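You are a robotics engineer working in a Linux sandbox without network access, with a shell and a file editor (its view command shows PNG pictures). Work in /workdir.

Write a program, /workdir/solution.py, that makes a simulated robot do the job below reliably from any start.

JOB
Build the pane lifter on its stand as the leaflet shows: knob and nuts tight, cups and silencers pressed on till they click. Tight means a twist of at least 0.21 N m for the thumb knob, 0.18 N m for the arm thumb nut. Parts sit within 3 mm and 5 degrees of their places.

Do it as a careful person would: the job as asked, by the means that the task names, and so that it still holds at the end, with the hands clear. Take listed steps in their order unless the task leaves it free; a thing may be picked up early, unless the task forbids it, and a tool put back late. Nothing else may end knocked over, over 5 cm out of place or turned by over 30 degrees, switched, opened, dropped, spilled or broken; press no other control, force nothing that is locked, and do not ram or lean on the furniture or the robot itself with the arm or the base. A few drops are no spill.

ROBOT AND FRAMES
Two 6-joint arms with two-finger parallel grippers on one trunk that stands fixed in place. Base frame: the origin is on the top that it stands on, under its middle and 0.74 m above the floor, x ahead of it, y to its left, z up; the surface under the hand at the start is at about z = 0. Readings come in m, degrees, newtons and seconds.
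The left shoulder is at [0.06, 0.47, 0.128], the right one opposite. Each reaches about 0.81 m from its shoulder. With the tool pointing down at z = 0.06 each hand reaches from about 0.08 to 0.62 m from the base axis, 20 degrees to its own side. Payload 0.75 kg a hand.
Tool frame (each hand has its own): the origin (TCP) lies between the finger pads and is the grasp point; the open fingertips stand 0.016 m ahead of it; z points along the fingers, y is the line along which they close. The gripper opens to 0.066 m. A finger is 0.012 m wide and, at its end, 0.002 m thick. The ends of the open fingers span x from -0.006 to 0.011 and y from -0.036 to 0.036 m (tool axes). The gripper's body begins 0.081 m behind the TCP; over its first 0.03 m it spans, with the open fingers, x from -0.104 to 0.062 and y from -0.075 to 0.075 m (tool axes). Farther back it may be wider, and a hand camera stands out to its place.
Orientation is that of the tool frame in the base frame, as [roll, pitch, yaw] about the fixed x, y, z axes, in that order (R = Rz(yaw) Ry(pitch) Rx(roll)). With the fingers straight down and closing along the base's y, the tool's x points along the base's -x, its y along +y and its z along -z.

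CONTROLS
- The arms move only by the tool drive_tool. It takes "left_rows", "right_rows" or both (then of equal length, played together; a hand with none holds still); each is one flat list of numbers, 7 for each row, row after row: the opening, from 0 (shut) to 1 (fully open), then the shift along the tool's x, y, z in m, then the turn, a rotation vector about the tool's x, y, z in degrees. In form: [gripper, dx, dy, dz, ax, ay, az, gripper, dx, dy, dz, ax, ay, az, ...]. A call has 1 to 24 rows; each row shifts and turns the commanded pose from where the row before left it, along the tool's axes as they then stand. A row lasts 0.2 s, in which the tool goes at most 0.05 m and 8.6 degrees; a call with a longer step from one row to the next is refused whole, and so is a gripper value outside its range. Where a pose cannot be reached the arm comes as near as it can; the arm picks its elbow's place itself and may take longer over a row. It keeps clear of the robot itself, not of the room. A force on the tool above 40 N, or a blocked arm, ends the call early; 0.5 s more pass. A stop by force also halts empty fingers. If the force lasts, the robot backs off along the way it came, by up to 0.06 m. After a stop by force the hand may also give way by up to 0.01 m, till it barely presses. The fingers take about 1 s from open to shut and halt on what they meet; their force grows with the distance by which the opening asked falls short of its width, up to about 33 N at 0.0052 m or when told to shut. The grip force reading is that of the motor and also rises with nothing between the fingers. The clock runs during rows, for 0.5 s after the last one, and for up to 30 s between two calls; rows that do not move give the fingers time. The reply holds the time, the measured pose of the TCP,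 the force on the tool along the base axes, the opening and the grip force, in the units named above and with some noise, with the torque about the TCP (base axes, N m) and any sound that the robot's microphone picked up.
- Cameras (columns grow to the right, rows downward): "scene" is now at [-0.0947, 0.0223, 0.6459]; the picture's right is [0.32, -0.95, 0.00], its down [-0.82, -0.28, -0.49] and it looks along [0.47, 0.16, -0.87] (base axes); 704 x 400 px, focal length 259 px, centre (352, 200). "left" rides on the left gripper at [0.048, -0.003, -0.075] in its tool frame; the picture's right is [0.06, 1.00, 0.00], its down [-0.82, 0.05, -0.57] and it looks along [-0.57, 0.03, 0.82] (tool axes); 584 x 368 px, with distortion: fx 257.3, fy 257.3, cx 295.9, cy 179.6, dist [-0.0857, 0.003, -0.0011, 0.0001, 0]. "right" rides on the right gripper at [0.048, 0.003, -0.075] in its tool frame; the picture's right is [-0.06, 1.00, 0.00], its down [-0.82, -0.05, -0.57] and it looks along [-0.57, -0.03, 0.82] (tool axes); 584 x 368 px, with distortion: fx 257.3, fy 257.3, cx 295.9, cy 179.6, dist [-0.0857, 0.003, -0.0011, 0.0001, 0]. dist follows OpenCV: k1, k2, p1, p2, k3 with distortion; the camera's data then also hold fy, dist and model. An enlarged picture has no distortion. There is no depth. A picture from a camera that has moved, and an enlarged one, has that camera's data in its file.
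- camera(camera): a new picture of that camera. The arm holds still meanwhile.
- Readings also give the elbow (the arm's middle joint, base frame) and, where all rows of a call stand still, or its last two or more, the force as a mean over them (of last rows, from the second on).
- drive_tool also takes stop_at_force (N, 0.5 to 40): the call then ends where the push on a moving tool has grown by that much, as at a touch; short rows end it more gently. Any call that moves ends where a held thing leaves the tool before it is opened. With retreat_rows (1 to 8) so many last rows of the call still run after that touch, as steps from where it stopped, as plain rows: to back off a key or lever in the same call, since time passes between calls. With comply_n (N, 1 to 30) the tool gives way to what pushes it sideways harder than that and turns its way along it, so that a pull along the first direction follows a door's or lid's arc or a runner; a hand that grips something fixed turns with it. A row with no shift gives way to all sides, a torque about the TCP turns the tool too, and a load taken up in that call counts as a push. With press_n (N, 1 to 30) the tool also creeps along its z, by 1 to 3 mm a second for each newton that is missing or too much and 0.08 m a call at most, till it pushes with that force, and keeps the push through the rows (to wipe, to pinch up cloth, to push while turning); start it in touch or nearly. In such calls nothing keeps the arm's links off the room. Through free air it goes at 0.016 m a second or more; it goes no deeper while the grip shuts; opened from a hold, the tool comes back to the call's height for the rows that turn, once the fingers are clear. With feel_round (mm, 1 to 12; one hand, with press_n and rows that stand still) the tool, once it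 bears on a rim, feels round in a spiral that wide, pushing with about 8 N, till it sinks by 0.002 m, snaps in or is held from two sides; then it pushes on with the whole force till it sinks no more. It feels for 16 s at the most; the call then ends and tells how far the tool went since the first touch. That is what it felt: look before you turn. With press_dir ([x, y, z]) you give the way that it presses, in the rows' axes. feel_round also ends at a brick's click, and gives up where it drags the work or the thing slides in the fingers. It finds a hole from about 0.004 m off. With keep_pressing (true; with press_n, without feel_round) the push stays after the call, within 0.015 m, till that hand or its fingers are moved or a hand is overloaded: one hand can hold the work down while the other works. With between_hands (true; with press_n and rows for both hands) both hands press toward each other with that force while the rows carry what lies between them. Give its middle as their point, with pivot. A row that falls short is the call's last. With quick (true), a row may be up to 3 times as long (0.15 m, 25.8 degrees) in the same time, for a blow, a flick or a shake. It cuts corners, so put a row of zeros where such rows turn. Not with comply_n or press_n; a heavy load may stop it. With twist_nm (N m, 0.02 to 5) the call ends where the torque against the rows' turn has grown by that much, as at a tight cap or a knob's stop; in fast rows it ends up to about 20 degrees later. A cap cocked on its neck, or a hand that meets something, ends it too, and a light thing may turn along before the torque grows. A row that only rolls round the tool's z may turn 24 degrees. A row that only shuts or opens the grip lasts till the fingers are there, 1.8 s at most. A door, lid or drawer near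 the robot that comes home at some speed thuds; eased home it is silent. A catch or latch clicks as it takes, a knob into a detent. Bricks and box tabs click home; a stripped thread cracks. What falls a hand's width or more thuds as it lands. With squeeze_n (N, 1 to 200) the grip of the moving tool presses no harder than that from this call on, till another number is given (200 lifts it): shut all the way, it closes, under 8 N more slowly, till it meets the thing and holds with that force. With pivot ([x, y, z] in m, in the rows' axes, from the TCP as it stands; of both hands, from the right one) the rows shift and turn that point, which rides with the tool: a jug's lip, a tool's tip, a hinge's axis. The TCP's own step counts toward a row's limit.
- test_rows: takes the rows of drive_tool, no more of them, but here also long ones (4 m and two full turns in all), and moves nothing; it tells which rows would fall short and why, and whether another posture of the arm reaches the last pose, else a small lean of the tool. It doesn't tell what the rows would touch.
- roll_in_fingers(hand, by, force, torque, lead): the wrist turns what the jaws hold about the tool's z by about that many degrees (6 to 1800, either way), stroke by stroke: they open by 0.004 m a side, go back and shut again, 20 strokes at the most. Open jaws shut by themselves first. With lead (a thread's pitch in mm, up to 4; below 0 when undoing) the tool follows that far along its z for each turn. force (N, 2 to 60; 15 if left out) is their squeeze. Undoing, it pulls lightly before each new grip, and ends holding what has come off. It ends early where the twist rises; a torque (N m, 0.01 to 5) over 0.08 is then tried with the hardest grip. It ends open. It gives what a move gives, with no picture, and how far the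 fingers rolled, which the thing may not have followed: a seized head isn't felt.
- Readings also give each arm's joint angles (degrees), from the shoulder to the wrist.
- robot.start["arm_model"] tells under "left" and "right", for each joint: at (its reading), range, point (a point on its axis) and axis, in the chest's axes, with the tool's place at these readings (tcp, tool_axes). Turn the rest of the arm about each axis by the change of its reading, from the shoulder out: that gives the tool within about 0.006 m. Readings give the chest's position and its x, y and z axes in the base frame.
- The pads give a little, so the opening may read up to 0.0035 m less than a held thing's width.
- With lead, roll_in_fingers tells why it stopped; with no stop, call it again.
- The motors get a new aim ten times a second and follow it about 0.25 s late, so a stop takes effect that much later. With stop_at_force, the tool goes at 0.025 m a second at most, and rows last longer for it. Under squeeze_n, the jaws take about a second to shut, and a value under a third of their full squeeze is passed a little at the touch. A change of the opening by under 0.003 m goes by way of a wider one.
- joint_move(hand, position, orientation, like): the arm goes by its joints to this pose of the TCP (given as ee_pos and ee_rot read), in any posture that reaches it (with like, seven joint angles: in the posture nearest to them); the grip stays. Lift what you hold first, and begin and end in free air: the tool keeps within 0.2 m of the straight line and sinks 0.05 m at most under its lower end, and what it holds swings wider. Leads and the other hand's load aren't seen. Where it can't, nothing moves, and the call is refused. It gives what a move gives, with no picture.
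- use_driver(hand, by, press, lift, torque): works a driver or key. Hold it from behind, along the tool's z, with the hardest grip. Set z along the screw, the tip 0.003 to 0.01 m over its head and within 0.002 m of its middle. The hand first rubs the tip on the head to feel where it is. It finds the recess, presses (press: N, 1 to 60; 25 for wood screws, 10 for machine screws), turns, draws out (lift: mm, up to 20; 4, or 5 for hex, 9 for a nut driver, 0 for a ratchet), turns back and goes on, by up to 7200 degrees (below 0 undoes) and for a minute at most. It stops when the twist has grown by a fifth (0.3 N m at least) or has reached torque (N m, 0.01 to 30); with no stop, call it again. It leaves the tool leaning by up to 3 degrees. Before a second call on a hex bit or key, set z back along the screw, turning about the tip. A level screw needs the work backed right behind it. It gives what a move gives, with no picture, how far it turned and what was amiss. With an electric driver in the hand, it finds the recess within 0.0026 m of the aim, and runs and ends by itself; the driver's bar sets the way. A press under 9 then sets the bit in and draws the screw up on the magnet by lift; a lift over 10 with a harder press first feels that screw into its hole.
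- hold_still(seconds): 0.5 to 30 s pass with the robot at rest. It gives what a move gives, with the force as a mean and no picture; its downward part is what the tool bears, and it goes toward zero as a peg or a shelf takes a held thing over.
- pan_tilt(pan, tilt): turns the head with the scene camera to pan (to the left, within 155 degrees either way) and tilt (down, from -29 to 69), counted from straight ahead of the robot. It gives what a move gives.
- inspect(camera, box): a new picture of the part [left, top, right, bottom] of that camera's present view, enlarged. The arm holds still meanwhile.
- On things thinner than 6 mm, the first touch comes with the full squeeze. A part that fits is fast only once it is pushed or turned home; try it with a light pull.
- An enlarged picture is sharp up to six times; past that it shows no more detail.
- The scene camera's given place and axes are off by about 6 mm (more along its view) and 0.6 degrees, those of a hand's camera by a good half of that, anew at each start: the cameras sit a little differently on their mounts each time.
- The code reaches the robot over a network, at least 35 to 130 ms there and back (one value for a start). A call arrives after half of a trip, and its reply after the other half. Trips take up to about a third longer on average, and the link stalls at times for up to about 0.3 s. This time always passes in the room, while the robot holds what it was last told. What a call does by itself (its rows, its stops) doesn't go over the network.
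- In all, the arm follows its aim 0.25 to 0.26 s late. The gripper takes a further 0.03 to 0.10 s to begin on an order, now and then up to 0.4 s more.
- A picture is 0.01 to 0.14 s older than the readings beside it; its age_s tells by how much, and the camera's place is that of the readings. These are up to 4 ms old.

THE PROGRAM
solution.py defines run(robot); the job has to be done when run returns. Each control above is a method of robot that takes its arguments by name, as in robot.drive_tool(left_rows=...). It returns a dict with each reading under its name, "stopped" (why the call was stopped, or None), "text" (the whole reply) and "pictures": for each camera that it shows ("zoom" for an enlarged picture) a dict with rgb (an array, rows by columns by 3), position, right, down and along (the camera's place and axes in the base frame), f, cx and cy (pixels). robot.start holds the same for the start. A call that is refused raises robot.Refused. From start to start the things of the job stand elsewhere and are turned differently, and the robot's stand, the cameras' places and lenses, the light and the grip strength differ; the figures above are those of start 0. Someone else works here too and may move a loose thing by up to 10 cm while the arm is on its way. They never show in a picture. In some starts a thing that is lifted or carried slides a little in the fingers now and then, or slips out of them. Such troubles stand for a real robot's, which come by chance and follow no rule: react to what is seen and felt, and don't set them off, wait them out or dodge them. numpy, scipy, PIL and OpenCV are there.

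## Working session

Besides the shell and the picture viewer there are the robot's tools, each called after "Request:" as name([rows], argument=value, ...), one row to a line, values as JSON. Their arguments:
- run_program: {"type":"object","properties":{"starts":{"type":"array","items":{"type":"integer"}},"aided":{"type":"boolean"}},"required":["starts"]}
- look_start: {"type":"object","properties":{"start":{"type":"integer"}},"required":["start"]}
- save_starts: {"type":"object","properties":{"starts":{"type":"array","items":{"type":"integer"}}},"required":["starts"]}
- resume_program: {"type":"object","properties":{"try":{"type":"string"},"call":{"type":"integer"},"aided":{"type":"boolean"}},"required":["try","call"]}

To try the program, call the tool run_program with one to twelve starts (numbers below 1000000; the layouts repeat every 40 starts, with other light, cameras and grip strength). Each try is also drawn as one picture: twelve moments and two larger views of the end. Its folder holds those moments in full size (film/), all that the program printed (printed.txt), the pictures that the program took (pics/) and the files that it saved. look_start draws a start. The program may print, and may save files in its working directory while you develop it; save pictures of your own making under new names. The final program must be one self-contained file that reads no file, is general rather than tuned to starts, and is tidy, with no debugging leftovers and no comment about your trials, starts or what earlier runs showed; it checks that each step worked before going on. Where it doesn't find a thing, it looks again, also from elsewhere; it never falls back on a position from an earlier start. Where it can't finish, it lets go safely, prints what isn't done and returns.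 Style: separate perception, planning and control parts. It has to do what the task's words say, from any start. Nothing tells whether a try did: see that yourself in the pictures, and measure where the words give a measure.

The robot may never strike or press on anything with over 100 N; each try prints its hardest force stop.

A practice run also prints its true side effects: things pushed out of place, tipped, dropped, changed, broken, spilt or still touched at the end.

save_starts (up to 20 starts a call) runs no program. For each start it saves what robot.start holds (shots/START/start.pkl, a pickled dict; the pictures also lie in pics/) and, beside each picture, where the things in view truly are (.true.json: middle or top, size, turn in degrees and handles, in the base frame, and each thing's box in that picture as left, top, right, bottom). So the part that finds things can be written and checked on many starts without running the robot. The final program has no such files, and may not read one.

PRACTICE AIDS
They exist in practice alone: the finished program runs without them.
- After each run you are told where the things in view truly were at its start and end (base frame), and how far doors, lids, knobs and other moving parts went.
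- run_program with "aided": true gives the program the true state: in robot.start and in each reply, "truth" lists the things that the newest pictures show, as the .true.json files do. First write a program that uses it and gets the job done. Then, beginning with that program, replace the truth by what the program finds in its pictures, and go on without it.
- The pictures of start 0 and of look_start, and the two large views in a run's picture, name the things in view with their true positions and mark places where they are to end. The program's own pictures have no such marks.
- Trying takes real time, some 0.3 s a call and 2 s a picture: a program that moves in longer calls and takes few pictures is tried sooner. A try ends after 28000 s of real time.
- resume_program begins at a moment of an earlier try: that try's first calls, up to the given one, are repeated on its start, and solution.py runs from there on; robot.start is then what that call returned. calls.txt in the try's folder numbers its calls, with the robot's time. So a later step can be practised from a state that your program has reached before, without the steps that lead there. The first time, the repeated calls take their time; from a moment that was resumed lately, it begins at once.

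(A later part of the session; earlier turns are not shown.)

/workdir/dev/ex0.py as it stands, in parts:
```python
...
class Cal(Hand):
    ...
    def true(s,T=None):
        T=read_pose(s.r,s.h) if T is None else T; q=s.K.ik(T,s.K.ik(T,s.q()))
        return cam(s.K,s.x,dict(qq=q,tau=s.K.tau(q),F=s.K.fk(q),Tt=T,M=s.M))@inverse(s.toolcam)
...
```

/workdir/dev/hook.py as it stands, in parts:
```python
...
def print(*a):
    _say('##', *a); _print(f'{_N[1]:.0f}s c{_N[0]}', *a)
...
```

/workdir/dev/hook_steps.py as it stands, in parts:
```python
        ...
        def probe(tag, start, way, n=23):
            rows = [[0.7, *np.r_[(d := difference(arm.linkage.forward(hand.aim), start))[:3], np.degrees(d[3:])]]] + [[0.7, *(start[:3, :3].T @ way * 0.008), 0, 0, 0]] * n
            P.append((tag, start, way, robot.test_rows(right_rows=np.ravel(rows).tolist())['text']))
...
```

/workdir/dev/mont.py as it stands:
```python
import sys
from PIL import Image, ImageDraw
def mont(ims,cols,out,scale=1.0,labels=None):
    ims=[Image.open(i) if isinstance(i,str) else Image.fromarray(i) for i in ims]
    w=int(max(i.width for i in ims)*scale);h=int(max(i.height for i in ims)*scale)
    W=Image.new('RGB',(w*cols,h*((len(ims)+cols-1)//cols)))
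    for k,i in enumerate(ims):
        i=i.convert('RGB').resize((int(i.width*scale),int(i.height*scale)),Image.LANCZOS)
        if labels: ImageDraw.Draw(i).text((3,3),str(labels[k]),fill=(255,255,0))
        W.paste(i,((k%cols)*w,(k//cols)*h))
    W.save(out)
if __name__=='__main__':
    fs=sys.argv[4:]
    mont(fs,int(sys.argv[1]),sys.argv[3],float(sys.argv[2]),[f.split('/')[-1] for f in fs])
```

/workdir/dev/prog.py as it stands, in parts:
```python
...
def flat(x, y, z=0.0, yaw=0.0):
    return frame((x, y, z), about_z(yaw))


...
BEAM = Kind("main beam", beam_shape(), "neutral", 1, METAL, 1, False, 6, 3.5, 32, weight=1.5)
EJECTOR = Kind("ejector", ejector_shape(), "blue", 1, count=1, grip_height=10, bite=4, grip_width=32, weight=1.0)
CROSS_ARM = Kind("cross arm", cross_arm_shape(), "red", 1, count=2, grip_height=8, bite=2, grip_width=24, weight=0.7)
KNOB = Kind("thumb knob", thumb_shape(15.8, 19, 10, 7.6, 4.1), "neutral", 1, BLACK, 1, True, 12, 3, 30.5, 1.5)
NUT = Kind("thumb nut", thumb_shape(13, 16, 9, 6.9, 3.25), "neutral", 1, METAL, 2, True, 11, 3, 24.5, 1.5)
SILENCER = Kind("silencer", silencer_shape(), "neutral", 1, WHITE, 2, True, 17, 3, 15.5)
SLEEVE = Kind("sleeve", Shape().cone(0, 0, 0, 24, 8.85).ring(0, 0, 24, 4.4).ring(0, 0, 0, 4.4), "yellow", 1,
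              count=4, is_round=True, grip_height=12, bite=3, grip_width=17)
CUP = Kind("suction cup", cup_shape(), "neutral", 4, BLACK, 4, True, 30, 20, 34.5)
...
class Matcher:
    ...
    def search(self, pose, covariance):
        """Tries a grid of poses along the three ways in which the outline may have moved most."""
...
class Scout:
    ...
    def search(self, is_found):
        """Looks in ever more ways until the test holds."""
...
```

Request:
run_program(starts=[1,2,3,4,5,6,7,9,10,12])

```text
start 1: the program ran to its end; ended at 257 s after 148 calls; force stops 0; side effects: none; picture: runs/036_start1/film.png
truly, at the start (base frame, m): main beam middle [0.052, 0.273, 0.018], turned -113.0 degrees; vacuum ejector middle [0.431, 0.462, 0.011], turned 52.0 degrees; cross arm middle [0.225, 0.225, 0.025], turned 98.0 degrees; buffer sleeve middle [0.279, -0.322, 0.012], turned 124.0 degrees; buffer sleeve middle [0.118, -0.034, 0.012], turned 125.0 degrees; cross arm middle [0.353, 0.363, 0.025], turned -94.0 degrees; buffer sleeve middle [0.204, -0.439, 0.012], turned 6.0 degrees; buffer sleeve middle [0.382, -0.407, 0.012], turned -171.0 degrees; thumb knob middle [0.202, -0.09, 0.01], turned 177.0 degrees; arm thumb nut middle [0.515, -0.304, 0.008], turned -133.0 degrees; exhaust silencer middle [0.318, -0.071, 0.016], turned 79.0 degrees; bellows suction cup middle [0.144, 0.045, 0.016], turned 131.0 degrees; bellows suction cup middle [0.382, 0.04, 0.016], turned 131.0 degrees; arm thumb nut middle [0.1, -0.107, 0.008], turned -178.0 degrees; exhaust silencer middle [0.214, -0.204, 0.016], turned 110.0 degrees; bellows suction cup middle [0.413, -0.099, 0.016], turned -44.0 degrees
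truly, at the end (base frame, m): main beam middle [0.052, 0.273, 0.018], turned -113.0 degrees; vacuum ejector middle [0.431, 0.462, 0.011], turned 52.0 degrees; cross arm middle [0.225, 0.225, 0.025], turned 98.0 degrees; buffer sleeve middle [0.279, -0.322, 0.012], turned 124.0 degrees; buffer sleeve middle [0.118, -0.034, 0.012], turned 125.0 degrees; cross arm middle [0.353, 0.363, 0.025], turned -94.0 degrees; buffer sleeve middle [0.204, -0.439, 0.012], turned 6.0 degrees; buffer sleeve middle [0.382, -0.407, 0.012], turned -171.0 degrees; thumb knob middle [0.202, -0.09, 0.01], turned 177.0 degrees; arm thumb nut middle [0.515, -0.304, 0.008], turned -133.0 degrees; exhaust silencer middle [0.135, -0.198, 0.016], turned 4.0 degrees; bellows suction cup middle [0.144, 0.045, 0.016], turned 131.0 degrees; bellows suction cup middle [0.382, 0.04, 0.016], turned 131.0 degrees; arm thumb nut middle [0.1, -0.107, 0.008], turned -178.0 degrees; exhaust silencer middle [0.214, -0.204, 0.016], turned 110.0 degrees; bellows suction cup middle [0.413, -0.099, 0.016], turned -44.0 degrees
128s c69 Setback: there is no way to take a main beam
136s c74 Setback: there is no way to take a main beam
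144s c79 Setback: there is no way to take a main beam
152s c84 Setback: there is no way to take a main beam
160s c89 Setback: there is no way to take a main beam
168s c94 Setback: there is no way to take a main beam
176s c99 Setback: there is no way to take a main beam
184s c104 Setback: there is no way to take a main beam
192s c109 Setback: there is no way to take a main beam
200s c114 Setback: there is no way to take a main beam
209s c119 Setback: there is no way to take a main beam
217s c124 Setback: there is no way to take a main beam
226s c129 Setback: there is no way to take a main beam
234s c134 Setback: there is no way to take a main beam
242s c139 Setback: there is no way to take a main beam
250s c144 Setback: there is no way to take a main beam
253s c147 Stopping: the main beam would not go on
257s c148 Not done: main beam, ejector, thumb knob, left cross arm, right cross arm, left thumb nut, right thumb nut, left silencer, right silencer, far left sleeve, near left sleeve, far right sleeve, near right sleeve, far left cup, near left cup, far right cup, near right cup
cpu 87 mem 157

start 2: the program ran to its end; ended at 1581 s after 1115 calls; force stops 0; side effects: none; picture: runs/036_start2/film.png
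truly, at the start (base frame, m): main beam middle [0.115, 0.253, 0.018], turned 177.0 degrees; vacuum ejector middle [0.441, 0.345, 0.011], turned -64.0 degrees; cross arm middle [0.389, 0.489, 0.025], turned -95.0 degrees; buffer sleeve middle [0.329, -0.034, 0.012], turned 180.0 degrees; buffer sleeve middle [0.201, 0.174, 0.012], turned -13.0 degrees; cross arm middle [0.27, 0.511, 0.025], turned -7.0 degrees; buffer sleeve middle [0.113, -0.2, 0.012], turned 32.0 degrees; buffer sleeve middle [0.437, -0.125, 0.012], turned 139.0 degrees; thumb knob middle [0.568, -0.278, 0.01], turned 122.0 degrees; arm thumb nut middle [0.259, -0.301, 0.008], turned 95.0 degrees; exhaust silencer middle [0.492, -0.308, 0.016], turned -19.0 degrees; bellows suction cup middle [0.449, 0.224, 0.016], turned 66.0 degrees; bellows suction cup middle [0.237, -0.001, 0.016], turned -163.0 degrees; arm thumb nut middle [0.486, -0.017, 0.008], turned 39.0 degrees; exhaust silencer middle [0.36, -0.087, 0.016], turned -65.0 degrees; bellows suction cup middle [0.408, 0.002, 0.016], turned 146.0 degrees
truly, at the end (base frame, m): main beam middle [0.36, 0.131, 0.068], turned 90.0 degrees; vacuum ejector middle [0.36, 0.131, 0.073], turned 90.0 degrees; cross arm middle [0.359, 0.228, 0.087], turned -90.0 degrees; buffer sleeve middle [0.299, 0.228, 0.09], turned -85.0 degrees; buffer sleeve middle [0.419, 0.229, 0.09], turned -163.0 degrees; cross arm middle [0.359, 0.034, 0.087], turned -90.0 degrees; buffer sleeve middle [0.299, 0.033, 0.09], turned -134.0 degrees; buffer sleeve middle [0.42, 0.034, 0.09], turned -106.0 degrees; thumb knob middle [0.36, 0.13, 0.093], turned -153.0 degrees; arm thumb nut middle [0.36, 0.228, 0.082], turned 137.0 degrees; exhaust silencer middle [0.36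, 0.09, 0.091], turned 167.0 degrees; bellows suction cup middle [0.419, 0.229, 0.118], turned -113.0 degrees; bellows suction cup middle [0.299, 0.227, 0.118], turned -162.0 degrees; arm thumb nut middle [0.359, 0.034, 0.082], turned 178.0 degrees; exhaust silencer middle [0.36, 0.172, 0.091], turned -112.0 degrees; bellows suction cup middle [0.299, 0.034, 0.118], turned 157.0 degrees
927s c623 Setback: the silencer is not as it was seen
945s c636 Setback: the way to the silencer is not clear
1073s c734 Setback: the right silencer does not click
1107s c758 Setback: the right silencer does not click
1581s c1115 The pane lifter is built.
cpu 184 mem 153

start 3: the program ran to its end; ended at 360 s after 275 calls; force stops 0; side effects: none; picture: runs/036_start3/film.png
truly, at the start (base frame, m): main beam middle [0.155, 0.277, 0.018], turned 90.0 degrees; vacuum ejector middle [0.294, 0.439, 0.011], turned -82.0 degrees; cross arm middle [0.542, 0.257, 0.025], turned 151.0 degrees; buffer sleeve middle [0.375, -0.041, 0.012], turned -106.0 degrees; buffer sleeve middle [0.327, -0.243, 0.012], turned -83.0 degrees; cross arm middle [0.371, 0.292, 0.025], turned -67.0 degrees; buffer sleeve middle [0.579, -0.238, 0.012], turned -52.0 degrees; buffer sleeve middle [0.637, -0.298, 0.012], turned 157.0 degrees; thumb knob middle [0.398, -0.179, 0.01], turned -55.0 degrees; arm thumb nut middle [0.512, -0.021, 0.008], turned -35.0 degrees; exhaust silencer middle [0.263, -0.055, 0.016], turned -50.0 degrees; bellows suction cup middle [0.413, 0.202, 0.016], turned -68.0 degrees; bellows suction cup middle [0.392, -0.328, 0.016], turned -179.0 degrees; arm thumb nut middle [0.533, 0.058, 0.008], turned 97.0 degrees; exhaust silencer middle [0.427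, -0.261, 0.016], turned 49.0 degrees; bellows suction cup middle [0.182, 0.017, 0.016], turned -127.0 degrees
truly, at the end (base frame, m): main beam middle [0.155, 0.277, 0.018], turned 90.0 degrees; vacuum ejector middle [0.294, 0.439, 0.011], turned -82.0 degrees; cross arm middle [0.542, 0.257, 0.025], turned 151.0 degrees; buffer sleeve middle [0.244, -0.24, 0.012], turned -167.0 degrees; buffer sleeve middle [0.327, -0.243, 0.012], turned -83.0 degrees; cross arm middle [0.371, 0.292, 0.025], turned -67.0 degrees; buffer sleeve middle [0.579, -0.238, 0.012], turned -52.0 degrees; buffer sleeve middle [0.637, -0.298, 0.012], turned 157.0 degrees; thumb knob middle [0.398, -0.179, 0.01], turned -55.0 degrees; arm thumb nut middle [0.165, -0.201, 0.008], turned 88.0 degrees; exhaust silencer middle [0.263, -0.055, 0.016], turned -50.0 degrees; bellows suction cup middle [0.24, 0.198, 0.016], turned 144.0 degrees; bellows suction cup middle [0.392, -0.328, 0.016], turned -179.0 degrees; arm thumb nut middle [0.533, 0.058, 0.008], turned 97.0 degrees; exhaust silencer middle [0.427, -0.261, 0.016], turned 49.0 degrees; bellows suction cup middle [0.182, 0.017, 0.016], turned -127.0 degrees
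216s c136 Setback: there is no way to take a main beam
233s c153 Setback: there is no way to take a main beam
249s c170 Setback: there is no way to take a main beam
255s c175 Setback: there is no way to take a main beam
271s c192 Setback: there is no way to take a main beam
277s c197 Setback: there is no way to take a main beam
283s c202 Setback: there is no way to take a main beam
299s c219 Setback: there is no way to take a main beam
305s c224 Setback: there is no way to take a main beam
321s c241 Setback: there is no way to take a main beam
326s c246 Setback: there is no way to take a main beam
332s c251 Setback: there is no way to take a main beam
337s c256 Setback: there is no way to take a main beam
342s c261 Setback: there is no way to take a main beam
348s c266 Setback: there is no way to take a main beam
353s c271 Setback: there is no way to take a main beam
356s c274 Stopping: the main beam would not go on
360s c275 Not done: main beam, ejector, thumb knob, left cross arm, right cross arm, left thumb nut, right thumb nut, left silencer, right silencer, far left sleeve, near left sleeve, far right sleeve, near right sleeve, far left cup, near left cup, far right cup, near right cup
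cpu 89 mem 160

start 4: the program ran to its end; ended at 1337 s after 933 calls; force stops 0; side effects: none; picture: runs/036_start4/film.png
truly, at the start (base frame, m): main beam middle [0.152, 0.116, 0.018], turned 60.0 degrees; vacuum ejector middle [0.363, 0.454, 0.011], turned 151.0 degrees; cross arm middle [0.364, 0.175, 0.025], turned -175.0 degrees; buffer sleeve middle [0.156, -0.074, 0.012], turned -79.0 degrees; buffer sleeve middle [0.053, -0.341, 0.012], turned -40.0 degrees; cross arm middle [0.196, 0.314, 0.025], turned 156.0 degrees; buffer sleeve middle [0.2, -0.199, 0.012], turned -35.0 degrees; buffer sleeve middle [0.362, -0.242, 0.012], turned -103.0 degrees; thumb knob middle [0.328, -0.325, 0.01], turned 119.0 degrees; arm thumb nut middle [0.254, -0.306, 0.008], turned -32.0 degrees; exhaust silencer middle [0.206, -0.284, 0.016], turned -129.0 degrees; bellows suction cup middle [0.122, -0.182, 0.016], turned -129.0 degrees; bellows suction cup middle [0.189, -0.405, 0.016], turned -107.0 degrees; arm thumb nut middle [0.135, -0.286, 0.008], turned -24.0 degrees; exhaust silencer middle [0.381, -0.048, 0.016], turned -32.0 degrees; bellows suction cup middle [0.448, -0.447, 0.016], turned -28.0 degrees
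truly, at the end (base frame, m): main beam middle [0.26, -0.02, 0.068], turned -90.0 degrees; vacuum ejector middle [0.259, -0.019, 0.073], turned -90.0 degrees; cross arm middle [0.259, -0.117, 0.087], turned -90.0 degrees; buffer sleeve middle [0.319, 0.078, 0.09], turned 115.0 degrees; buffer sleeve middle [0.199, -0.118, 0.09], turned 81.0 degrees; cross arm middle [0.258, 0.078, 0.087], turned 90.0 degrees; buffer sleeve middle [0.32, -0.116, 0.09], turned -79.0 degrees; buffer sleeve middle [0.198, 0.078, 0.09], turned 106.0 degrees; thumb knob middle [0.26, -0.02, 0.093], turned -36.0 degrees; arm thumb nut middle [0.259, 0.077, 0.082], turned -53.0 degrees; exhaust silencer middle [0.259, 0.022, 0.091], turned -40.0 degrees; bellows suction cup middle [0.319, -0.117, 0.118], turned -161.0 degrees; bellows suction cup middle [0.199, -0.117, 0.118], turned 43.0 degrees; arm thumb nut middle [0.26, -0.117, 0.082], turned 153.0 degrees; exhaust silencer middle [0.259, -0.06, 0.091], turned -150.0 degrees; bellows suction cup middle [0.318, 0.078, 0.118], turned -103.0 degrees
1149s c794 Setback: the near right sleeve does not seem to sit right
1337s c933 The pane lifter is built.
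cpu 159 mem 159

start 5: the program ran to its end; ended at 1599 s after 1092 calls; force stops 0; side effects: none; picture: runs/036_start5/film.png
truly, at the start (base frame, m): main beam middle [0.115, 0.154, 0.018], turned -90.0 degrees; vacuum ejector middle [0.274, 0.438, 0.011], turned 159.0 degrees; cross arm middle [0.215, 0.369, 0.025], turned 87.0 degrees; buffer sleeve middle [0.201, -0.32, 0.012], turned -100.0 degrees; buffer sleeve middle [0.275, -0.079, 0.012], turned 97.0 degrees; cross arm middle [0.304, 0.26, 0.025], turned -60.0 degrees; buffer sleeve middle [0.366, -0.2, 0.012], turned 7.0 degrees; buffer sleeve middle [0.167, 0.102, 0.012], turned -35.0 degrees; thumb knob middle [0.369, -0.025, 0.01], turned 73.0 degrees; arm thumb nut middle [0.195, -0.016, 0.008], turned -105.0 degrees; exhaust silencer middle [0.28, -0.173, 0.016], turned -172.0 degrees; bellows suction cup middle [0.262, -0.242, 0.016], turned -31.0 degrees; bellows suction cup middle [0.116, -0.312, 0.016], turned -58.0 degrees; arm thumb nut middle [0.149, -0.1, 0.008], turned 155.0 degrees; exhaust silencer middle [0.25, -0.334, 0.016], turned -33.0 degrees; bellows suction cup middle [0.273, -0.008, 0.016], turned -37.0 degrees
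truly, at the end (base frame, m): main beam middle [0.26, 0.131, 0.068], turned 90.0 degrees; vacuum ejector middle [0.26, 0.13, 0.073], turned -90.0 degrees; cross arm middle [0.259, 0.033, 0.087], turned 90.0 degrees; buffer sleeve middle [0.319, 0.033, 0.09], turned 170.0 degrees; buffer sleeve middle [0.2, 0.228, 0.09], turned 111.0 degrees; cross arm middle [0.26, 0.228, 0.087], turned -90.0 degrees; buffer sleeve middle [0.199, 0.033, 0.09], turned -142.0 degrees; buffer sleeve middle [0.32, 0.228, 0.09], turned 177.0 degrees; thumb knob middle [0.26, 0.13, 0.093], turned 29.0 degrees; arm thumb nut middle [0.26, 0.034, 0.082], turned -110.0 degrees; exhaust silencer middle [0.261, 0.171, 0.091], turned 140.0 degrees; bellows suction cup middle [0.199, 0.033, 0.118], turned -168.0 degrees; bellows suction cup middle [0.319, 0.034, 0.118], turned -179.0 degrees; arm thumb nut middle [0.261, 0.228, 0.082], turned 114.0 degrees; exhaust silencer middle [0.26, 0.089, 0.091], turned -151.0 degrees; bellows suction cup middle [0.2, 0.228, 0.118], turned -79.0 degrees
1599s c1092 The pane lifter is built.
cpu 154 mem 160

start 6: the program ran to its end; ended at 1395 s after 1003 calls; force stops 0; side effects: none; picture: runs/036_start6/film.png
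truly, at the start (base frame, m): main beam middle [0.178, 0.337, 0.018], turned 13.0 degrees; vacuum ejector middle [0.507, 0.456, 0.011], turned 162.0 degrees; cross arm middle [0.485, 0.299, 0.025], turned 154.0 degrees; buffer sleeve middle [0.471, 0.146, 0.012], turned 90.0 degrees; buffer sleeve middle [0.243, -0.146, 0.012], turned -141.0 degrees; cross arm middle [0.255, 0.247, 0.025], turned 78.0 degrees; buffer sleeve middle [0.196, -0.228, 0.012], turned -173.0 degrees; buffer sleeve middle [0.376, -0.048, 0.012], turned -172.0 degrees; thumb knob middle [0.232, 0.125, 0.01], turned -141.0 degrees; arm thumb nut middle [0.329, 0.046, 0.009], turned 65.0 degrees; exhaust silencer middle [0.183, 0.145, 0.016], turned 92.0 degrees; bellows suction cup middle [0.418, -0.114, 0.016], turned -132.0 degrees; bellows suction cup middle [0.261, -0.364, 0.016], turned 179.0 degrees; arm thumb nut middle [0.114, -0.067, 0.008], turned 133.0 degrees; exhaust silencer middle [0.48, 0.057, 0.016], turned -148.0 degrees; bellows suction cup middle [0.334, -0.138, 0.016], turned -135.0 degrees
truly, at the end (base frame, m): main beam middle [0.36, 0.13, 0.068], turned 90.0 degrees; vacuum ejector middle [0.361, 0.13, 0.073], turned 90.0 degrees; cross arm middle [0.359, 0.033, 0.087], turned 90.0 degrees; buffer sleeve middle [0.42, 0.227, 0.09], turned -32.0 degrees; buffer sleeve middle [0.42, 0.032, 0.09], turned -172.0 degrees; cross arm middle [0.36, 0.227, 0.087], turned 90.0 degrees; buffer sleeve middle [0.299, 0.032, 0.09], turned 18.0 degrees; buffer sleeve middle [0.301, 0.227, 0.09], turned -167.0 degrees; thumb knob middle [0.36, 0.13, 0.093], turned -61.0 degrees; arm thumb nut middle [0.361, 0.227, 0.082], turned 63.0 degrees; exhaust silencer middle [0.361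, 0.171, 0.091], turned -179.0 degrees; bellows suction cup middle [0.299, 0.033, 0.118], turned 79.0 degrees; bellows suction cup middle [0.3, 0.227, 0.118], turned -169.0 degrees; arm thumb nut middle [0.36, 0.033, 0.082], turned 11.0 degrees; exhaust silencer middle [0.361, 0.089, 0.091], turned 16.0 degrees; bellows suction cup middle [0.42, 0.227, 0.118], turned 88.0 degrees
1395s c1003 The pane lifter is built.
cpu 144 mem 160

start 7: the program ran to its end; ended at 1412 s after 924 calls; force stops 0; side effects: none; picture: runs/036_start7/film.png
truly, at the start (base frame, m): main beam middle [0.425, 0.367, 0.018], turned -145.0 degrees; vacuum ejector middle [0.261, 0.147, 0.011], turned 27.0 degrees; cross arm middle [0.499, 0.017, 0.025], turned 156.0 degrees; buffer sleeve middle [0.327, -0.362, 0.012], turned 24.0 degrees; buffer sleeve middle [0.291, -0.114, 0.012], turned -170.0 degrees; cross arm middle [0.463, 0.175, 0.025], turned 73.0 degrees; buffer sleeve middle [0.416, -0.459, 0.012], turned -108.0 degrees; buffer sleeve middle [0.218, -0.399, 0.012], turned -144.0 degrees; thumb knob middle [0.216, -0.035, 0.01], turned -77.0 degrees; arm thumb nut middle [0.239, 0.063, 0.008], turned 122.0 degrees; exhaust silencer middle [0.141, -0.111, 0.016], turned -99.0 degrees; bellows suction cup middle [0.291, -0.06, 0.016], turned 7.0 degrees; bellows suction cup middle [0.367, -0.231, 0.016], turned 3.0 degrees; arm thumb nut middle [0.393, -0.168, 0.008], turned -156.0 degrees; exhaust silencer middle [0.342, -0.426, 0.016], turned -134.0 degrees; bellows suction cup middle [0.552, -0.23, 0.016], turned 129.0 degrees
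truly, at the end (base frame, m): main beam middle [0.36, 0.03, 0.068], turned 91.0 degrees; vacuum ejector middle [0.36, 0.031, 0.073], turned 91.0 degrees; cross arm middle [0.362, -0.066, 0.087], turned -89.0 degrees; buffer sleeve middle [0.297, 0.125, 0.09], turned -136.0 degrees; buffer sleeve middle [0.422, -0.065, 0.09], turned 178.0 degrees; cross arm middle [0.357, 0.127, 0.087], turned -88.0 degrees; buffer sleeve middle [0.417, 0.13, 0.09], turned -157.0 degrees; buffer sleeve middle [0.218, -0.399, 0.012], turned -144.0 degrees; thumb knob middle [0.36, 0.03, 0.093], turned -22.0 degrees; arm thumb nut middle [0.358, 0.127, 0.082], turned -154.0 degrees; exhaust silencer middle [0.359, 0.072, 0.091], turned -51.0 degrees; bellows suction cup middle [0.141, -0.203, 0.016], turned 141.0 degrees; bellows suction cup middle [0.367, -0.231, 0.016], turned 3.0 degrees; arm thumb nut middle [0.362, -0.067, 0.082], turned 34.0 degrees; exhaust silencer middle [0.36, -0.01, 0.091], turned 122.0 degrees; bellows suction cup middle [0.552, -0.23, 0.016], turned 129.0 degrees
596s c409 Setback: the right cross arm keeps catching
1077s c703 Setback: the silencer cannot be made out in the fingers
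1248s c836 Setback: the way to the sleeve is not clear
1296s c874 Setback: there is no way to take a sleeve
1304s c877 Setback: there is no way to take a sleeve
1310s c880 Setback: there is no way to take a sleeve
1318s c883 Setback: there is no way to take a sleeve
1324s c886 Setback: there is no way to take a sleeve
1331s c889 Setback: there is no way to take a sleeve
1338s c892 Setback: there is no way to take a sleeve
1345s c895 Setback: there is no way to take a sleeve
1351s c898 Setback: there is no way to take a sleeve
1358s c901 Setback: there is no way to take a sleeve
1365s c904 Setback: there is no way to take a sleeve
1372s c907 Setback: there is no way to take a sleeve
1378s c910 Setback: there is no way to take a sleeve
1384s c913 Setback: there is no way to take a sleeve
1390s c916 Setback: there is no way to take a sleeve
1396s c919 Setback: there is no way to take a sleeve
1402s c922 Stopping: the near right sleeve would not go on
1412s c924 Not done: near right sleeve, far left cup, near left cup, far right cup, near right cup
cpu 207 mem 154

start 9: the program ran to its end; ended at 186 s after 113 calls; force stops 0; side effects: none; picture: runs/036_start9/film.png
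truly, at the start (base frame, m): main beam middle [0.251, 0.384, 0.018], turned -6.0 degrees; vacuum ejector middle [0.501, 0.47, 0.011], turned -25.0 degrees; cross arm middle [0.423, 0.275, 0.025], turned 84.0 degrees; buffer sleeve middle [0.232, -0.163, 0.012], turned -71.0 degrees; buffer sleeve middle [0.204, 0.072, 0.012], turned -43.0 degrees; cross arm middle [0.342, 0.548, 0.025], turned 75.0 degrees; buffer sleeve middle [0.359, -0.184, 0.012], turned 160.0 degrees; buffer sleeve middle [0.263, 0.02, 0.012], turned 122.0 degrees; thumb knob middle [0.463, 0.162, 0.01], turned 6.0 degrees; arm thumb nut middle [0.403, -0.095, 0.008], turned 164.0 degrees; exhaust silencer middle [0.312, -0.183, 0.016], turned 99.0 degrees; bellows suction cup middle [0.253, 0.235, 0.016], turned -162.0 degrees; bellows suction cup middle [0.578, -0.292, 0.016], turned 170.0 degrees; arm thumb nut middle [0.28, -0.25, 0.008], turned 41.0 degrees; exhaust silencer middle [0.436, -0.019, 0.016], turned -93.0 degrees; bellows suction cup middle [0.613, -0.144, 0.016], turned -121.0 degrees
truly, at the end (base frame, m): main beam middle [0.251, 0.384, 0.018], turned -6.0 degrees; vacuum ejector middle [0.501, 0.47, 0.011], turned -25.0 degrees; cross arm middle [0.158, 0.197, 0.025], turned -91.0 degrees; buffer sleeve middle [0.232, -0.163, 0.012], turned -71.0 degrees; buffer sleeve middle [0.204, 0.072, 0.012], turned -43.0 degrees; cross arm middle [0.342, 0.548, 0.025], turned 75.0 degrees; buffer sleeve middle [0.359, -0.184, 0.012], turned 160.0 degrees; buffer sleeve middle [0.263, 0.02, 0.012], turned 122.0 degrees; thumb knob middle [0.463, 0.162, 0.01], turned 6.0 degrees; arm thumb nut middle [0.403, -0.095, 0.008], turned 164.0 degrees; exhaust silencer middle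 [0.312, -0.183, 0.016], turned 99.0 degrees; bellows suction cup middle [0.253, 0.235, 0.016], turned -162.0 degrees; bellows suction cup middle [0.578, -0.292, 0.016], turned 170.0 degrees; arm thumb nut middle [0.28, -0.25, 0.008], turned 41.0 degrees; exhaust silencer middle [0.436, -0.019, 0.016], turned -93.0 degrees; bellows suction cup middle [0.613, -0.144, 0.016], turned -121.0 degrees
128s c66 Setback: there is no way to take a main beam
134s c71 Setback: there is no way to take a main beam
140s c76 Setback: there is no way to take a main beam
146s c81 Setback: there is no way to take a main beam
149s c84 Setback: there is no way to take a main beam
152s c87 Setback: there is no way to take a main beam
155s c90 Setback: there is no way to take a main beam
159s c93 Setback: there is no way to take a main beam
162s c96 Setback: there is no way to take a main beam
165s c99 Setback: there is no way to take a main beam
169s c102 Setback: there is no way to take a main beam
173s c105 Setback: there is no way to take a main beam
176s c108 Setback: there is no way to take a main beam
178s c109 Setback while backing off: the left arm cannot rise
178s c109 Setback: there is no way to take a main beam
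179s c110 Setback while backing off: the left arm cannot rise
179s c110 Setback: there is no way to take a main beam
181s c111 Setback while backing off: the left arm cannot rise
181s c111 Setback: there is no way to take a main beam
183s c112 Setback while backing off: the left arm cannot rise
183s c112 Stopping: the main beam would not go on
186s c113 Not done: main beam, ejector, thumb knob, left cross arm, right cross arm, left thumb nut, right thumb nut, left silencer, right silencer, far left sleeve, near left sleeve, far right sleeve, near right sleeve, far left cup, near left cup, far right cup, near right cup
cpu 47 mem 164

start 10: the program ran to its end; ended at 164 s after 103 calls; force stops 0; side effects: none; picture: runs/036_start10/film.png
truly, at the start (base frame, m): main beam middle [0.145, 0.302, 0.018], turned 61.0 degrees; vacuum ejector middle [0.516, 0.415, 0.011], turned 136.0 degrees; cross arm middle [0.487, 0.062, 0.025], turned -30.0 degrees; buffer sleeve middle [0.139, -0.024, 0.012], turned -174.0 degrees; buffer sleeve middle [0.416, -0.078, 0.012], turned -35.0 degrees; cross arm middle [0.445, 0.254, 0.025], turned 110.0 degrees; buffer sleeve middle [0.141, -0.077, 0.012], turned 41.0 degrees; buffer sleeve middle [0.217, -0.111, 0.012], turned -13.0 degrees; thumb knob middle [0.549, -0.432, 0.01], turned -110.0 degrees; arm thumb nut middle [0.293, -0.353, 0.008], turned 5.0 degrees; exhaust silencer middle [0.331, -0.097, 0.016], turned 45.0 degrees; bellows suction cup middle [0.352, -0.321, 0.016], turned -155.0 degrees; bellows suction cup middle [0.255, 0.055, 0.016], turned 2.0 degrees; arm thumb nut middle [0.447, -0.201, 0.008], turned 34.0 degrees; exhaust silencer middle [0.413, -0.147, 0.016], turned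 113.0 degrees; bellows suction cup middle [0.56, -0.346, 0.016], turned -148.0 degrees
truly, at the end (base frame, m): main beam middle [0.145, 0.302, 0.018], turned 61.0 degrees; vacuum ejector middle [0.516, 0.415, 0.011], turned 136.0 degrees; cross arm middle [0.487, 0.062, 0.025], turned -30.0 degrees; buffer sleeve middle [0.139, -0.024, 0.012], turned -174.0 degrees; buffer sleeve middle [0.175, -0.202, 0.012], turned -107.0 degrees; cross arm middle [0.445, 0.254, 0.025], turned 110.0 degrees; buffer sleeve middle [0.141, -0.077, 0.012], turned 41.0 degrees; buffer sleeve middle [0.217, -0.111, 0.012], turned -13.0 degrees; thumb knob middle [0.549, -0.432, 0.01], turned -110.0 degrees; arm thumb nut middle [0.293, -0.353, 0.008], turned 5.0 degrees; exhaust silencer middle [0.331, -0.097, 0.016], turned 45.0 degrees; bellows suction cup middle [0.352, -0.321, 0.016], turned -155.0 degrees; bellows suction cup middle [0.255, 0.055, 0.016], turned 2.0 degrees; arm thumb nut middle [0.447, -0.201, 0.008], turned 34.0 degrees; exhaust silencer middle [0.413, -0.147, 0.016], turned 113.0 degrees; bellows suction cup middle [0.56, -0.346, 0.016], turned -148.0 degrees
109s c66 Setback: there is no way to take a main beam
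119s c69 Setback: there is no way to take a main beam
123s c72 Setback: there is no way to take a main beam
126s c75 Setback: there is no way to take a main beam
129s c78 Setback: there is no way to take a main beam
133s c81 Setback: there is no way to take a main beam
136s c84 Setback: there is no way to take a main beam
139s c87 Setback: there is no way to take a main beam
143s c90 Setback: there is no way to take a main beam
146s c93 Setback: there is no way to take a main beam
149s c96 Setback: there is no way to take a main beam
151s c97 Setback while backing off: the right arm cannot rise
151s c97 Setback: there is no way to take a main beam
153s c98 Setback while backing off: the right arm cannot rise
153s c98 Setback: there is no way to take a main beam
155s c99 Setback while backing off: the right arm cannot rise
155s c99 Setback: there is no way to take a main beam
156s c100 Setback while backing off: the right arm cannot rise
156s c100 Setback: there is no way to take a main beam
158s c101 Setback while backing off: the right arm cannot rise
158s c101 Setback: there is no way to take a main beam
160s c102 Setback while backing off: the right arm cannot rise
160s c102 Stopping: the main beam would not go on
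164s c103 Not done: main beam, ejector, thumb knob, left cross arm, right cross arm, left thumb nut, right thumb nut, left silencer, right silencer, far left sleeve, near left sleeve, far right sleeve, near right sleeve, far left cup, near left cup, far right cup, near right cup
cpu 43 mem 158

start 12: the program ran to its end; ended at 289 s after 164 calls; force stops 0; side effects: none; picture: runs/036_start12/film.png
truly, at the start (base frame, m): main beam middle [0.113, 0.258, 0.018], turned 71.0 degrees; vacuum ejector middle [0.49, 0.139, 0.011], turned 113.0 degrees; cross arm middle [0.33, 0.152, 0.025], turned 102.0 degrees; buffer sleeve middle [0.17, 0.004, 0.012], turned 147.0 degrees; buffer sleeve middle [0.145, -0.08, 0.012], turned 152.0 degrees; cross arm middle [0.382, 0.256, 0.025], turned -66.0 degrees; buffer sleeve middle [0.294, -0.155, 0.012], turned 179.0 degrees; buffer sleeve middle [0.249, -0.047, 0.012], turned -137.0 degrees; thumb knob middle [0.221, 0.059, 0.01], turned 164.0 degrees; arm thumb nut middle [0.357, -0.097, 0.008], turned 60.0 degrees; exhaust silencer middle [0.287, -0.364, 0.016], turned -46.0 degrees; bellows suction cup middle [0.35, -0.28, 0.016], turned 113.0 degrees; bellows suction cup middle [0.158, 0.084, 0.016], turned 6.0 degrees; arm thumb nut middle [0.437, -0.165, 0.008], turned 6.0 degrees; exhaust silencer middle [0.336, -0.35, 0.016], turned 112.0 degrees; bellows suction cup middle [0.505, -0.342, 0.016], turned 164.0 degrees
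truly, at the end (base frame, m): main beam middle [0.113, 0.258, 0.018], turned 71.0 degrees; vacuum ejector middle [0.49, 0.139, 0.011], turned 113.0 degrees; cross arm middle [0.352, 0.371, 0.025], turned -90.0 degrees; buffer sleeve middle [0.17, 0.004, 0.012], turned 147.0 degrees; buffer sleeve middle [0.145, -0.08, 0.012], turned 152.0 degrees; cross arm middle [0.382, 0.256, 0.025], turned -66.0 degrees; buffer sleeve middle [0.294, -0.155, 0.012], turned 179.0 degrees; buffer sleeve middle [0.249, -0.047, 0.012], turned -137.0 degrees; thumb knob middle [0.221, 0.059, 0.01], turned 164.0 degrees; arm thumb nut middle [0.357, -0.097, 0.008], turned 60.0 degrees; exhaust silencer middle [0.287, -0.364, 0.016], turned -46.0 degrees; bellows suction cup middle [0.35, -0.28, 0.016], turned 113.0 degrees; bellows suction cup middle [0.158, 0.084, 0.016], turned 6.0 degrees; arm thumb nut middle [0.437, -0.165, 0.008], turned 6.0 degrees; exhaust silencer middle [0.336, -0.35, 0.016], turned 112.0 degrees; bellows suction cup middle [0.505, -0.342, 0.016], turned 164.0 degrees
162s c78 Setback: the thumb nut is not as it was seen
180s c85 Setback: there is no way to take a main beam
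187s c90 Setback: there is no way to take a main beam
194s c95 Setback: there is no way to take a main beam
201s c100 Setback: there is no way to take a main beam
208s c105 Setback: there is no way to take a main beam
215s c110 Setback: there is no way to take a main beam
221s c115 Setback: there is no way to take a main beam
228s c120 Setback: there is no way to take a main beam
235s c125 Setback: there is no way to take a main beam
242s c130 Setback: there is no way to take a main beam
248s c135 Setback: there is no way to take a main beam
255s c140 Setback: there is no way to take a main beam
262s c145 Setback: there is no way to take a main beam
268s c150 Setback: there is no way to take a main beam
275s c155 Setback: there is no way to take a main beam
281s c160 Setback: there is no way to take a main beam
284s c163 Stopping: the main beam would not go on
289s c164 Not done: main beam, ejector, thumb knob, left cross arm, right cross arm, left thumb nut, right thumb nut, left silencer, right silencer, far left sleeve, near left sleeve, far right sleeve, near right sleeve, far left cup, near left cup, far right cup, near right cup
cpu 91 mem 162
```

```bash
cd /workdir; ls shots shots/1 shots/1/pics; python3 -c "
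import json
d=json.load(open('shots/1/pics/000_scene.true.json')); print(type(d), len(d)); print(json.dumps(d)[:700])"; cat dev/v3.py | head -40; grep " add " runs/036_start1/log.txt | head -30
```

```text
shots:
0
1
10
11
12
13
14
15
16
17
18
19
2
3
4
5
6
7
8
9

shots/1:
pics
start.pkl

shots/1/pics:
000_left.json
000_left.png
000_left.true.json
000_right.json
000_right.png
000_right.true.json
000_scene.json
000_scene.png
000_scene.true.json
<class 'dict'> 2
{"time_s": 0.0, "things": [{"name": "main beam", "centre": [0.052, 0.273, 0.018], "size": [0.236, 0.032, 0.036], "yaw": -113.0, "tilt": 0, "foot_top_z": [0.0, 0.036], "box": [199, 197, 292, 261]}, {"name": "vacuum ejector", "centre": [0.431, 0.462, 0.011], "size": [0.106, 0.032, 0.022], "yaw": 52.0, "tilt": 0, "foot_top_z": [0.0, 0.022], "box": [197, 74, 231, 106]}, {"name": "cross arm", "centre": [0.225, 0.225, 0.025], "size": [0.024, 0.146, 0.05], "yaw": 98.0, "tilt": 0, "foot_top_z": [0.0, 0.05], "box": [274, 133, 289, 192]}, {"name": "buffer sleeve", "centre": [0.279, -0.322, 0.012], "size": [0.018, 0.017, 0.024], "yaw": 124.0, "tilt": 0, "foot_top_z": [0.0, 0.024], "box": [499, 162, 511
from ov import *
def replay(path,show=None):
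    S,log=pickle.load(open(path+'/log.pkl','rb')); W=World(S); ims=[]
    truth={}
    for _,_,r in log:
        for t in r.get('truth',[]): truth[(t['name'],round(t['centre'][0],2),round(t['centre'][1],2))]=t
    truth=list(truth.values()); t0=time.time(); last='scene'
    for i,(tag,st,r) in enumerate(log):
        v=View(r['pictures'][tag]); arm=W.arms.get(tag)
        if arm:
            if last=='zoom': print('  scene',f'{time.time()-t0:.1f}s',score(W,truth),[b.kind.name for b in W.things(state='fixed')])
            arm.joints.set(st[0]); arm.width=st[1]
        f=W.observe(v,arm); last=tag
        if tag=='scene': W.discover(v,kinds=[LEAFLET]); W.discover(v,kinds=[STAND]); W.discover(v,kinds=[BEAM,EJECTOR,CROSS_ARM,HOLDER])
        else: W.discover(v,arm)
        if show is not None and i in show: ims.append(overlay(W,v,arm,f))
    W.settle(); print(f'  hands {time.time()-t0:.1f}s',score(W,truth))
    if 0: print('   ',np.degrees(a.joints.errors[:6]),np.degrees(a.joints.errors[7:11])*10,difference(np.eye(4),a.fingers.local)*([1000]*3+[57.3]*3),difference(a.mount,a.camera.local)*([1000]*3+[57.3]*3))
    return W,ims
if __name__=='__main__':
    for s in sys.argv[1].split(','):
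        print(s); W,ims=replay(f'/workdir/runs/032_start{s}',eval(sys.argv[2]) if len(sys.argv)>2 else None)
        if ims: mont(ims,2,'/workdir/pics/b.png',1)
9s c6  add leaflet upright [561.5   6.9]
9s c6  add stand upright [276.2  33.2]
9s c6  add main beam upright [ 62.7 273.9]
9s c6  add cross arm upright [239.2 228.5]
9s c6  add ejector upright [446.5 473.1]
9s c6  add cross arm upright [369.2 371.7]
9s c8  add suction cup upright [427.4 -96. ]
9s c8  add suction cup upright [394.   44.8]
9s c8  add silencer upright [329.8 -68.5]
9s c8  add silencer upright [ 226.  -203.1]
9s c8  add thumb nut upright [ 533.2 -302.4]
9s c9  add sleeve upright [ 397.6 -408.3]
9s c9  add sleeve upright [ 292.3 -322.1]
9s c9  add holder upright [ 346.4 -363.9]
9s c11  add sleeve upright [126.6 -32.8]
9s c11  add thumb knob upright [211.8 -88.4]
9s c11  add suction cup upright [152.3  47. ]
9s c11  add thumb nut upright [ 108.6 -105.6]
9s c12  add sleeve upright [ 215.9 -439.4]
9s c12  add suction cup upright [ 141.8 -331.4]
```

```bash
cd /workdir; python3 - <<'EOF'
import pickle
P=pickle.load(open('runs/035_start0/probe.pkl','rb')) if __import__('os').path.exists('runs/035_start0/probe.pkl') else pickle.load(open('runs/034_start0/probe.pkl','rb'))
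import re
print(P[0][3][:600]); print(P[-1][3][:600])
for tag,start,way,text in P:
    m=re.search(r'[Rr]ows? (\d+)',text)
    print(tag, 0.28-0.008*(int(m.group(1))-1) if m and tag[0]!='pole' else (0.24-0.008*(int(m.group(1))-1) if m else None), end='; ') if tag[0] in (-60,'pole') else None
EOF
```

```text
right hand would fall short: row 20, 21, 22, 23, 24 (row 20: the arm would meet the robot's body; short by 0.01 m and 0.0 degrees; no clear posture reaches the last pose from here)
right hand would fall short: row 19, 20, 21, 22, 23, 24 (row 19: the arm would meet the robot's body; short by 0.009 m and 0.0 degrees; no clear posture reaches the last pose from here)
(-60, 0, 0) 0.12800000000000003; (-60, 0, 20) 0.19200000000000003; (-60, 0, -20) 0.11200000000000002; (-60, 0, 40) 0.28; (-60, 0, -40) 0.11200000000000002; (-60, 45, 0) 0.16800000000000004; (-60, 45, 20) 0.17600000000000002; (-60, 45, -20) 0.15200000000000002; (-60, 45, 40) 0.20800000000000002; (-60, 45, -40) 0.14400000000000002; (-60, 90, 0) 0.16800000000000004; (-60, 90, 20) 0.16000000000000003; (-60, 90, -20) 0.16800000000000004; (-60, 90, 40) 0.16800000000000004; (-60, 90, -40) 0.17600000000000002; (-60, 135, 0) 0.15200000000000002; (-60, 135, 20) 0.136; (-60, 135, -20) 0.19200000000000003; (-60, 135, 40) 0.12800000000000003; (-60, 135, -40) 0.20800000000000002; (-60, 160, 0) 0.14400000000000002; (-60, 160, 20) 0.12000000000000002; (-60, 160, -20) 0.24000000000000002; (-60, 160, 40) 0.11200000000000002; (-60, 160, -40) 0.264; (-60, -90, 0) 0.16800000000000004; (-60, -90, 20) 0.16800000000000004; (-60, -90, -20) 0.16800000000000004; (-60, -90, 40) 0.17600000000000002; (-60, -90, -40) 0.16800000000000004; ('pole', 0, 0) 0.07199999999999998; ('pole', 0, 90) 0.09599999999999997; ('pole', 0, 180) 0.11199999999999999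; ('pole', 0, -90) 0.09599999999999997; ('pole', -45, 0) 0.07999999999999999; ('pole', -45, 90) 0.09599999999999997; ('pole', -45, 180) 0.12; ('pole', -45, -90) 0.24; ('pole', -90, 0) 0.24; ('pole', -90, 90) 0.09599999999999997; ('pole', -90, 180) 0.128; ('pole', -90, -90) 0.09599999999999997; 
```

```bash
cd /workdir; python3 - <<'EOF'
import json,glob,collections
for s in range(20):
    T={}
    for f in glob.glob(f'shots/{s}/pics/*.true.json'):
        for t in json.load(open(f))['things']: T[(t['name'],round(t['centre'][0],3),round(t['centre'][1],3))]=t
    c=collections.Counter(k[0] for k in T)
    print(s,len(T),{k:v for k,v in c.items() if k not in('main beam','vacuum ejector','cross arm','buffer sleeve','thumb knob','arm thumb nut','exhaust silencer')}, [(t['centre'][:2],t['yaw'],t['size']) for k,t in T.items() if 'stand' in k[0]], [(k[0][-6:],t['tilt']) for k,t in T.items() if t['tilt']])
EOF
```

```text
0 16 {'bellows suction cup': 3} [] []
1 16 {'bellows suction cup': 3} [] []
2 16 {'bellows suction cup': 3} [] []
3 16 {'bellows suction cup': 3} [] []
4 16 {'bellows suction cup': 3} [] []
5 16 {'bellows suction cup': 3} [] []
6 16 {'bellows suction cup': 3} [] [('mb nut', 7)]
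7 16 {'bellows suction cup': 3} [] []
8 16 {'bellows suction cup': 3} [] [('lencer', 90)]
9 16 {'bellows suction cup': 3} [] []
10 16 {'bellows suction cup': 3} [] []
11 16 {'bellows suction cup': 3} [] []
12 16 {'bellows suction cup': 3} [] []
13 16 {'bellows suction cup': 3} [] []
14 16 {'bellows suction cup': 3} [] []
15 16 {'bellows suction cup': 3} [] []
16 16 {'bellows suction cup': 3} [] []
17 16 {'bellows suction cup': 3} [] []
18 16 {'bellows suction cup': 3} [] []
19 16 {'bellows suction cup': 3} [] []
```

```bash
cd /workdir/dev; cat > mkw.py <<'EOF'
"""worlds for planner tests: truth for the 16 listed things, the run's log for the rest"""
import sys,json,pickle,re,glob
exec(open('/workdir/dev/prog.py').read())
N={'main beam':BEAM,'vacuum ejector':EJECTOR,'cross arm':CROSS_ARM,'buffer sleeve':SLEEVE,'thumb knob':KNOB,'arm thumb nut':NUT,'exhaust silencer':SILENCER,'bellows suction cup':CUP}
for d in sys.argv[1:]:
    s=d.split('start')[-1]; T=json.load(open(f'/workdir/shots/{s}/pics/000_scene.true.json'))['things']
    adds=[(m[1],np.array([float(m[3]),float(m[4])])/1000) for m in re.finditer(r'^\d+s c\d\d?  add (.*) (\w+) \[ *(\S+) +([-\d.]+) *\]',open(d+'/log.txt').read(),re.M)]
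    out=[]; A=[];B=[]; rest=[]
    for t in T:
        k=N[t['name']]; r='lying' if t['tilt']>45 else 'upright'
        out.append((k.name,flat(*t['centre'][:2],0,np.radians(t['yaw']+90*(k is CROSS_ARM)))@k.rests[r],'loose',r,1.5))
    for n,p in adds:
        c=[(np.linalg.norm(o[1][:2,3]-p),o[1][:2,3]) for o in out if o[0]==n]
        if c and min(c,key=lambda x:x[0])[0]<0.035: A.append(p); B.append(min(c,key=lambda x:x[0])[1])
        else: rest.append((n,p))
    M=np.linalg.lstsq(np.c_[A,np.ones(len(A))],np.array(B),rcond=None)[0]
    for n,p in rest:
        if n in('leaflet','stand','holder','suction cup') and sum(o[0]==n for o in out)<(4 if n=='suction cup' else 1):
            q=np.r_[p,1]@M
            if n=='leaflet': q=q-(0.0675,0)
            out.append((n,flat(*q),'loose' if n=='suction cup' else 'fixed','upright',1.5))
    print(s,len(out),[(o[0],(o[1][:2,3]*1000).round()) for o in out[16:]])
    pickle.dump(out,open(f'/workdir/dev/w{s}.pkl','wb'))
EOF
python3 - <<'EOF'
import pickle,numpy as np
for s in (0,8,11,15,18):
    print(s,[(o[0],(o[1][:2,3]*1000).round(),round(np.degrees(np.arctan2(o[1][1,0],o[1][0,0])))) for o in pickle.load(open(f'/workdir/dev/w{s}.pkl','rb')) if o[2]=='fixed'])
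EOF
grep "add leaflet" ../runs/033_start{0,8,11,18}/log.txt
python3 mkw.py ../runs/036_start* ../runs/033_start11
```

```text
0 [('leaflet', array([541., 117.]), 3), ('stand', array([349., 127.]), 0), ('holder', array([ 399., -249.]), 119)]
8 [('leaflet', array([536., 103.]), 1), ('stand', array([314.,  81.]), 0), ('holder', array([ 384., -315.]), 90)]
11 [('leaflet', array([481.,  14.]), 1), ('stand', array([251.,  24.]), 0), ('holder', array([ 321., -370.]), 90)]
15 [('leaflet', array([604., 109.]), 3), ('stand', array([392.,  84.]), 0), ('holder', array([ 465., -310.]), 90)]
18 [('leaflet', array([ 626., -159.]), -4), ('stand', array([ 414., -111.]), 1), ('holder', array([ 490., -511.]), 91)]
../runs/033_start0/log.txt:10s c6  add leaflet upright [622.7 125.3]
../runs/033_start8/log.txt:11s c6  add leaflet upright [613.2 106.9]
../runs/033_start11/log.txt:7s c6  add leaflet upright [560.   13.9]
../runs/033_start18/log.txt:6s c6  add leaflet upright [ 701.3 -177.1]
1 20 [('leaflet', array([476.,   1.])), ('stand', array([264.,  30.])), ('holder', array([ 333., -364.])), ('suction cup', array([ 132., -329.]))]
10 20 [('leaflet', array([596.,  64.])), ('stand', array([368.,  30.])), ('suction cup', array([ 327., -160.])), ('holder', array([ 433., -363.]))]
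12 20 [('leaflet', array([602.,  50.])), ('stand', array([368.,  25.])), ('suction cup', array([ 486., -354.])), ('holder', array([ 413., -377.]))]
2 20 [('leaflet', array([561.,  83.])), ('stand', array([364., 124.])), ('suction cup', array([ 476., -197.])), ('holder', array([ 432., -265.]))]
3 20 [('leaflet', array([638.,  79.])), ('stand', array([416.,  81.])), ('holder', array([ 483., -314.])), ('suction cup', array([ 185., -305.]))]
4 20 [('leaflet', array([471., -71.])), ('stand', array([265., -18.])), ('suction cup', array([ 234., -496.])), ('holder', array([ 332., -412.]))]
5 20 [('leaflet', array([452., 167.])), ('stand', array([261., 128.])), ('holder', array([ 331., -263.])), ('suction cup', array([ 109., -160.]))]
6 20 [('leaflet', array([591., 139.])), ('stand', array([364., 129.])), ('holder', array([ 433., -263.])), ('suction cup', array([ 341., -315.]))]
7 20 [('leaflet', array([571.,  85.])), ('stand', array([363.,  31.])), ('suction cup', array([ 270., -287.])), ('holder', array([ 432., -363.]))]
9 20 [('leaflet', array([586., 186.])), ('stand', array([365., 129.])), ('suction cup', array([255., -85.])), ('holder', array([ 432., -265.]))]
11 20 [('leaflet', array([498.,  22.])), ('stand', array([262.,  31.])), ('suction cup', array([ 324., -451.])), ('holder', array([ 332., -369.]))]
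```

```bash
cd /workdir; ls runs/036_start10/pics | head -5; python3 dev/mont.py 2 1 /tmp/m.png runs/036_start{1,9,10,7}/ov/0006.jpg
```

```text
000_left.json
000_left.png
000_right.json
000_right.png
000_scene.json
```

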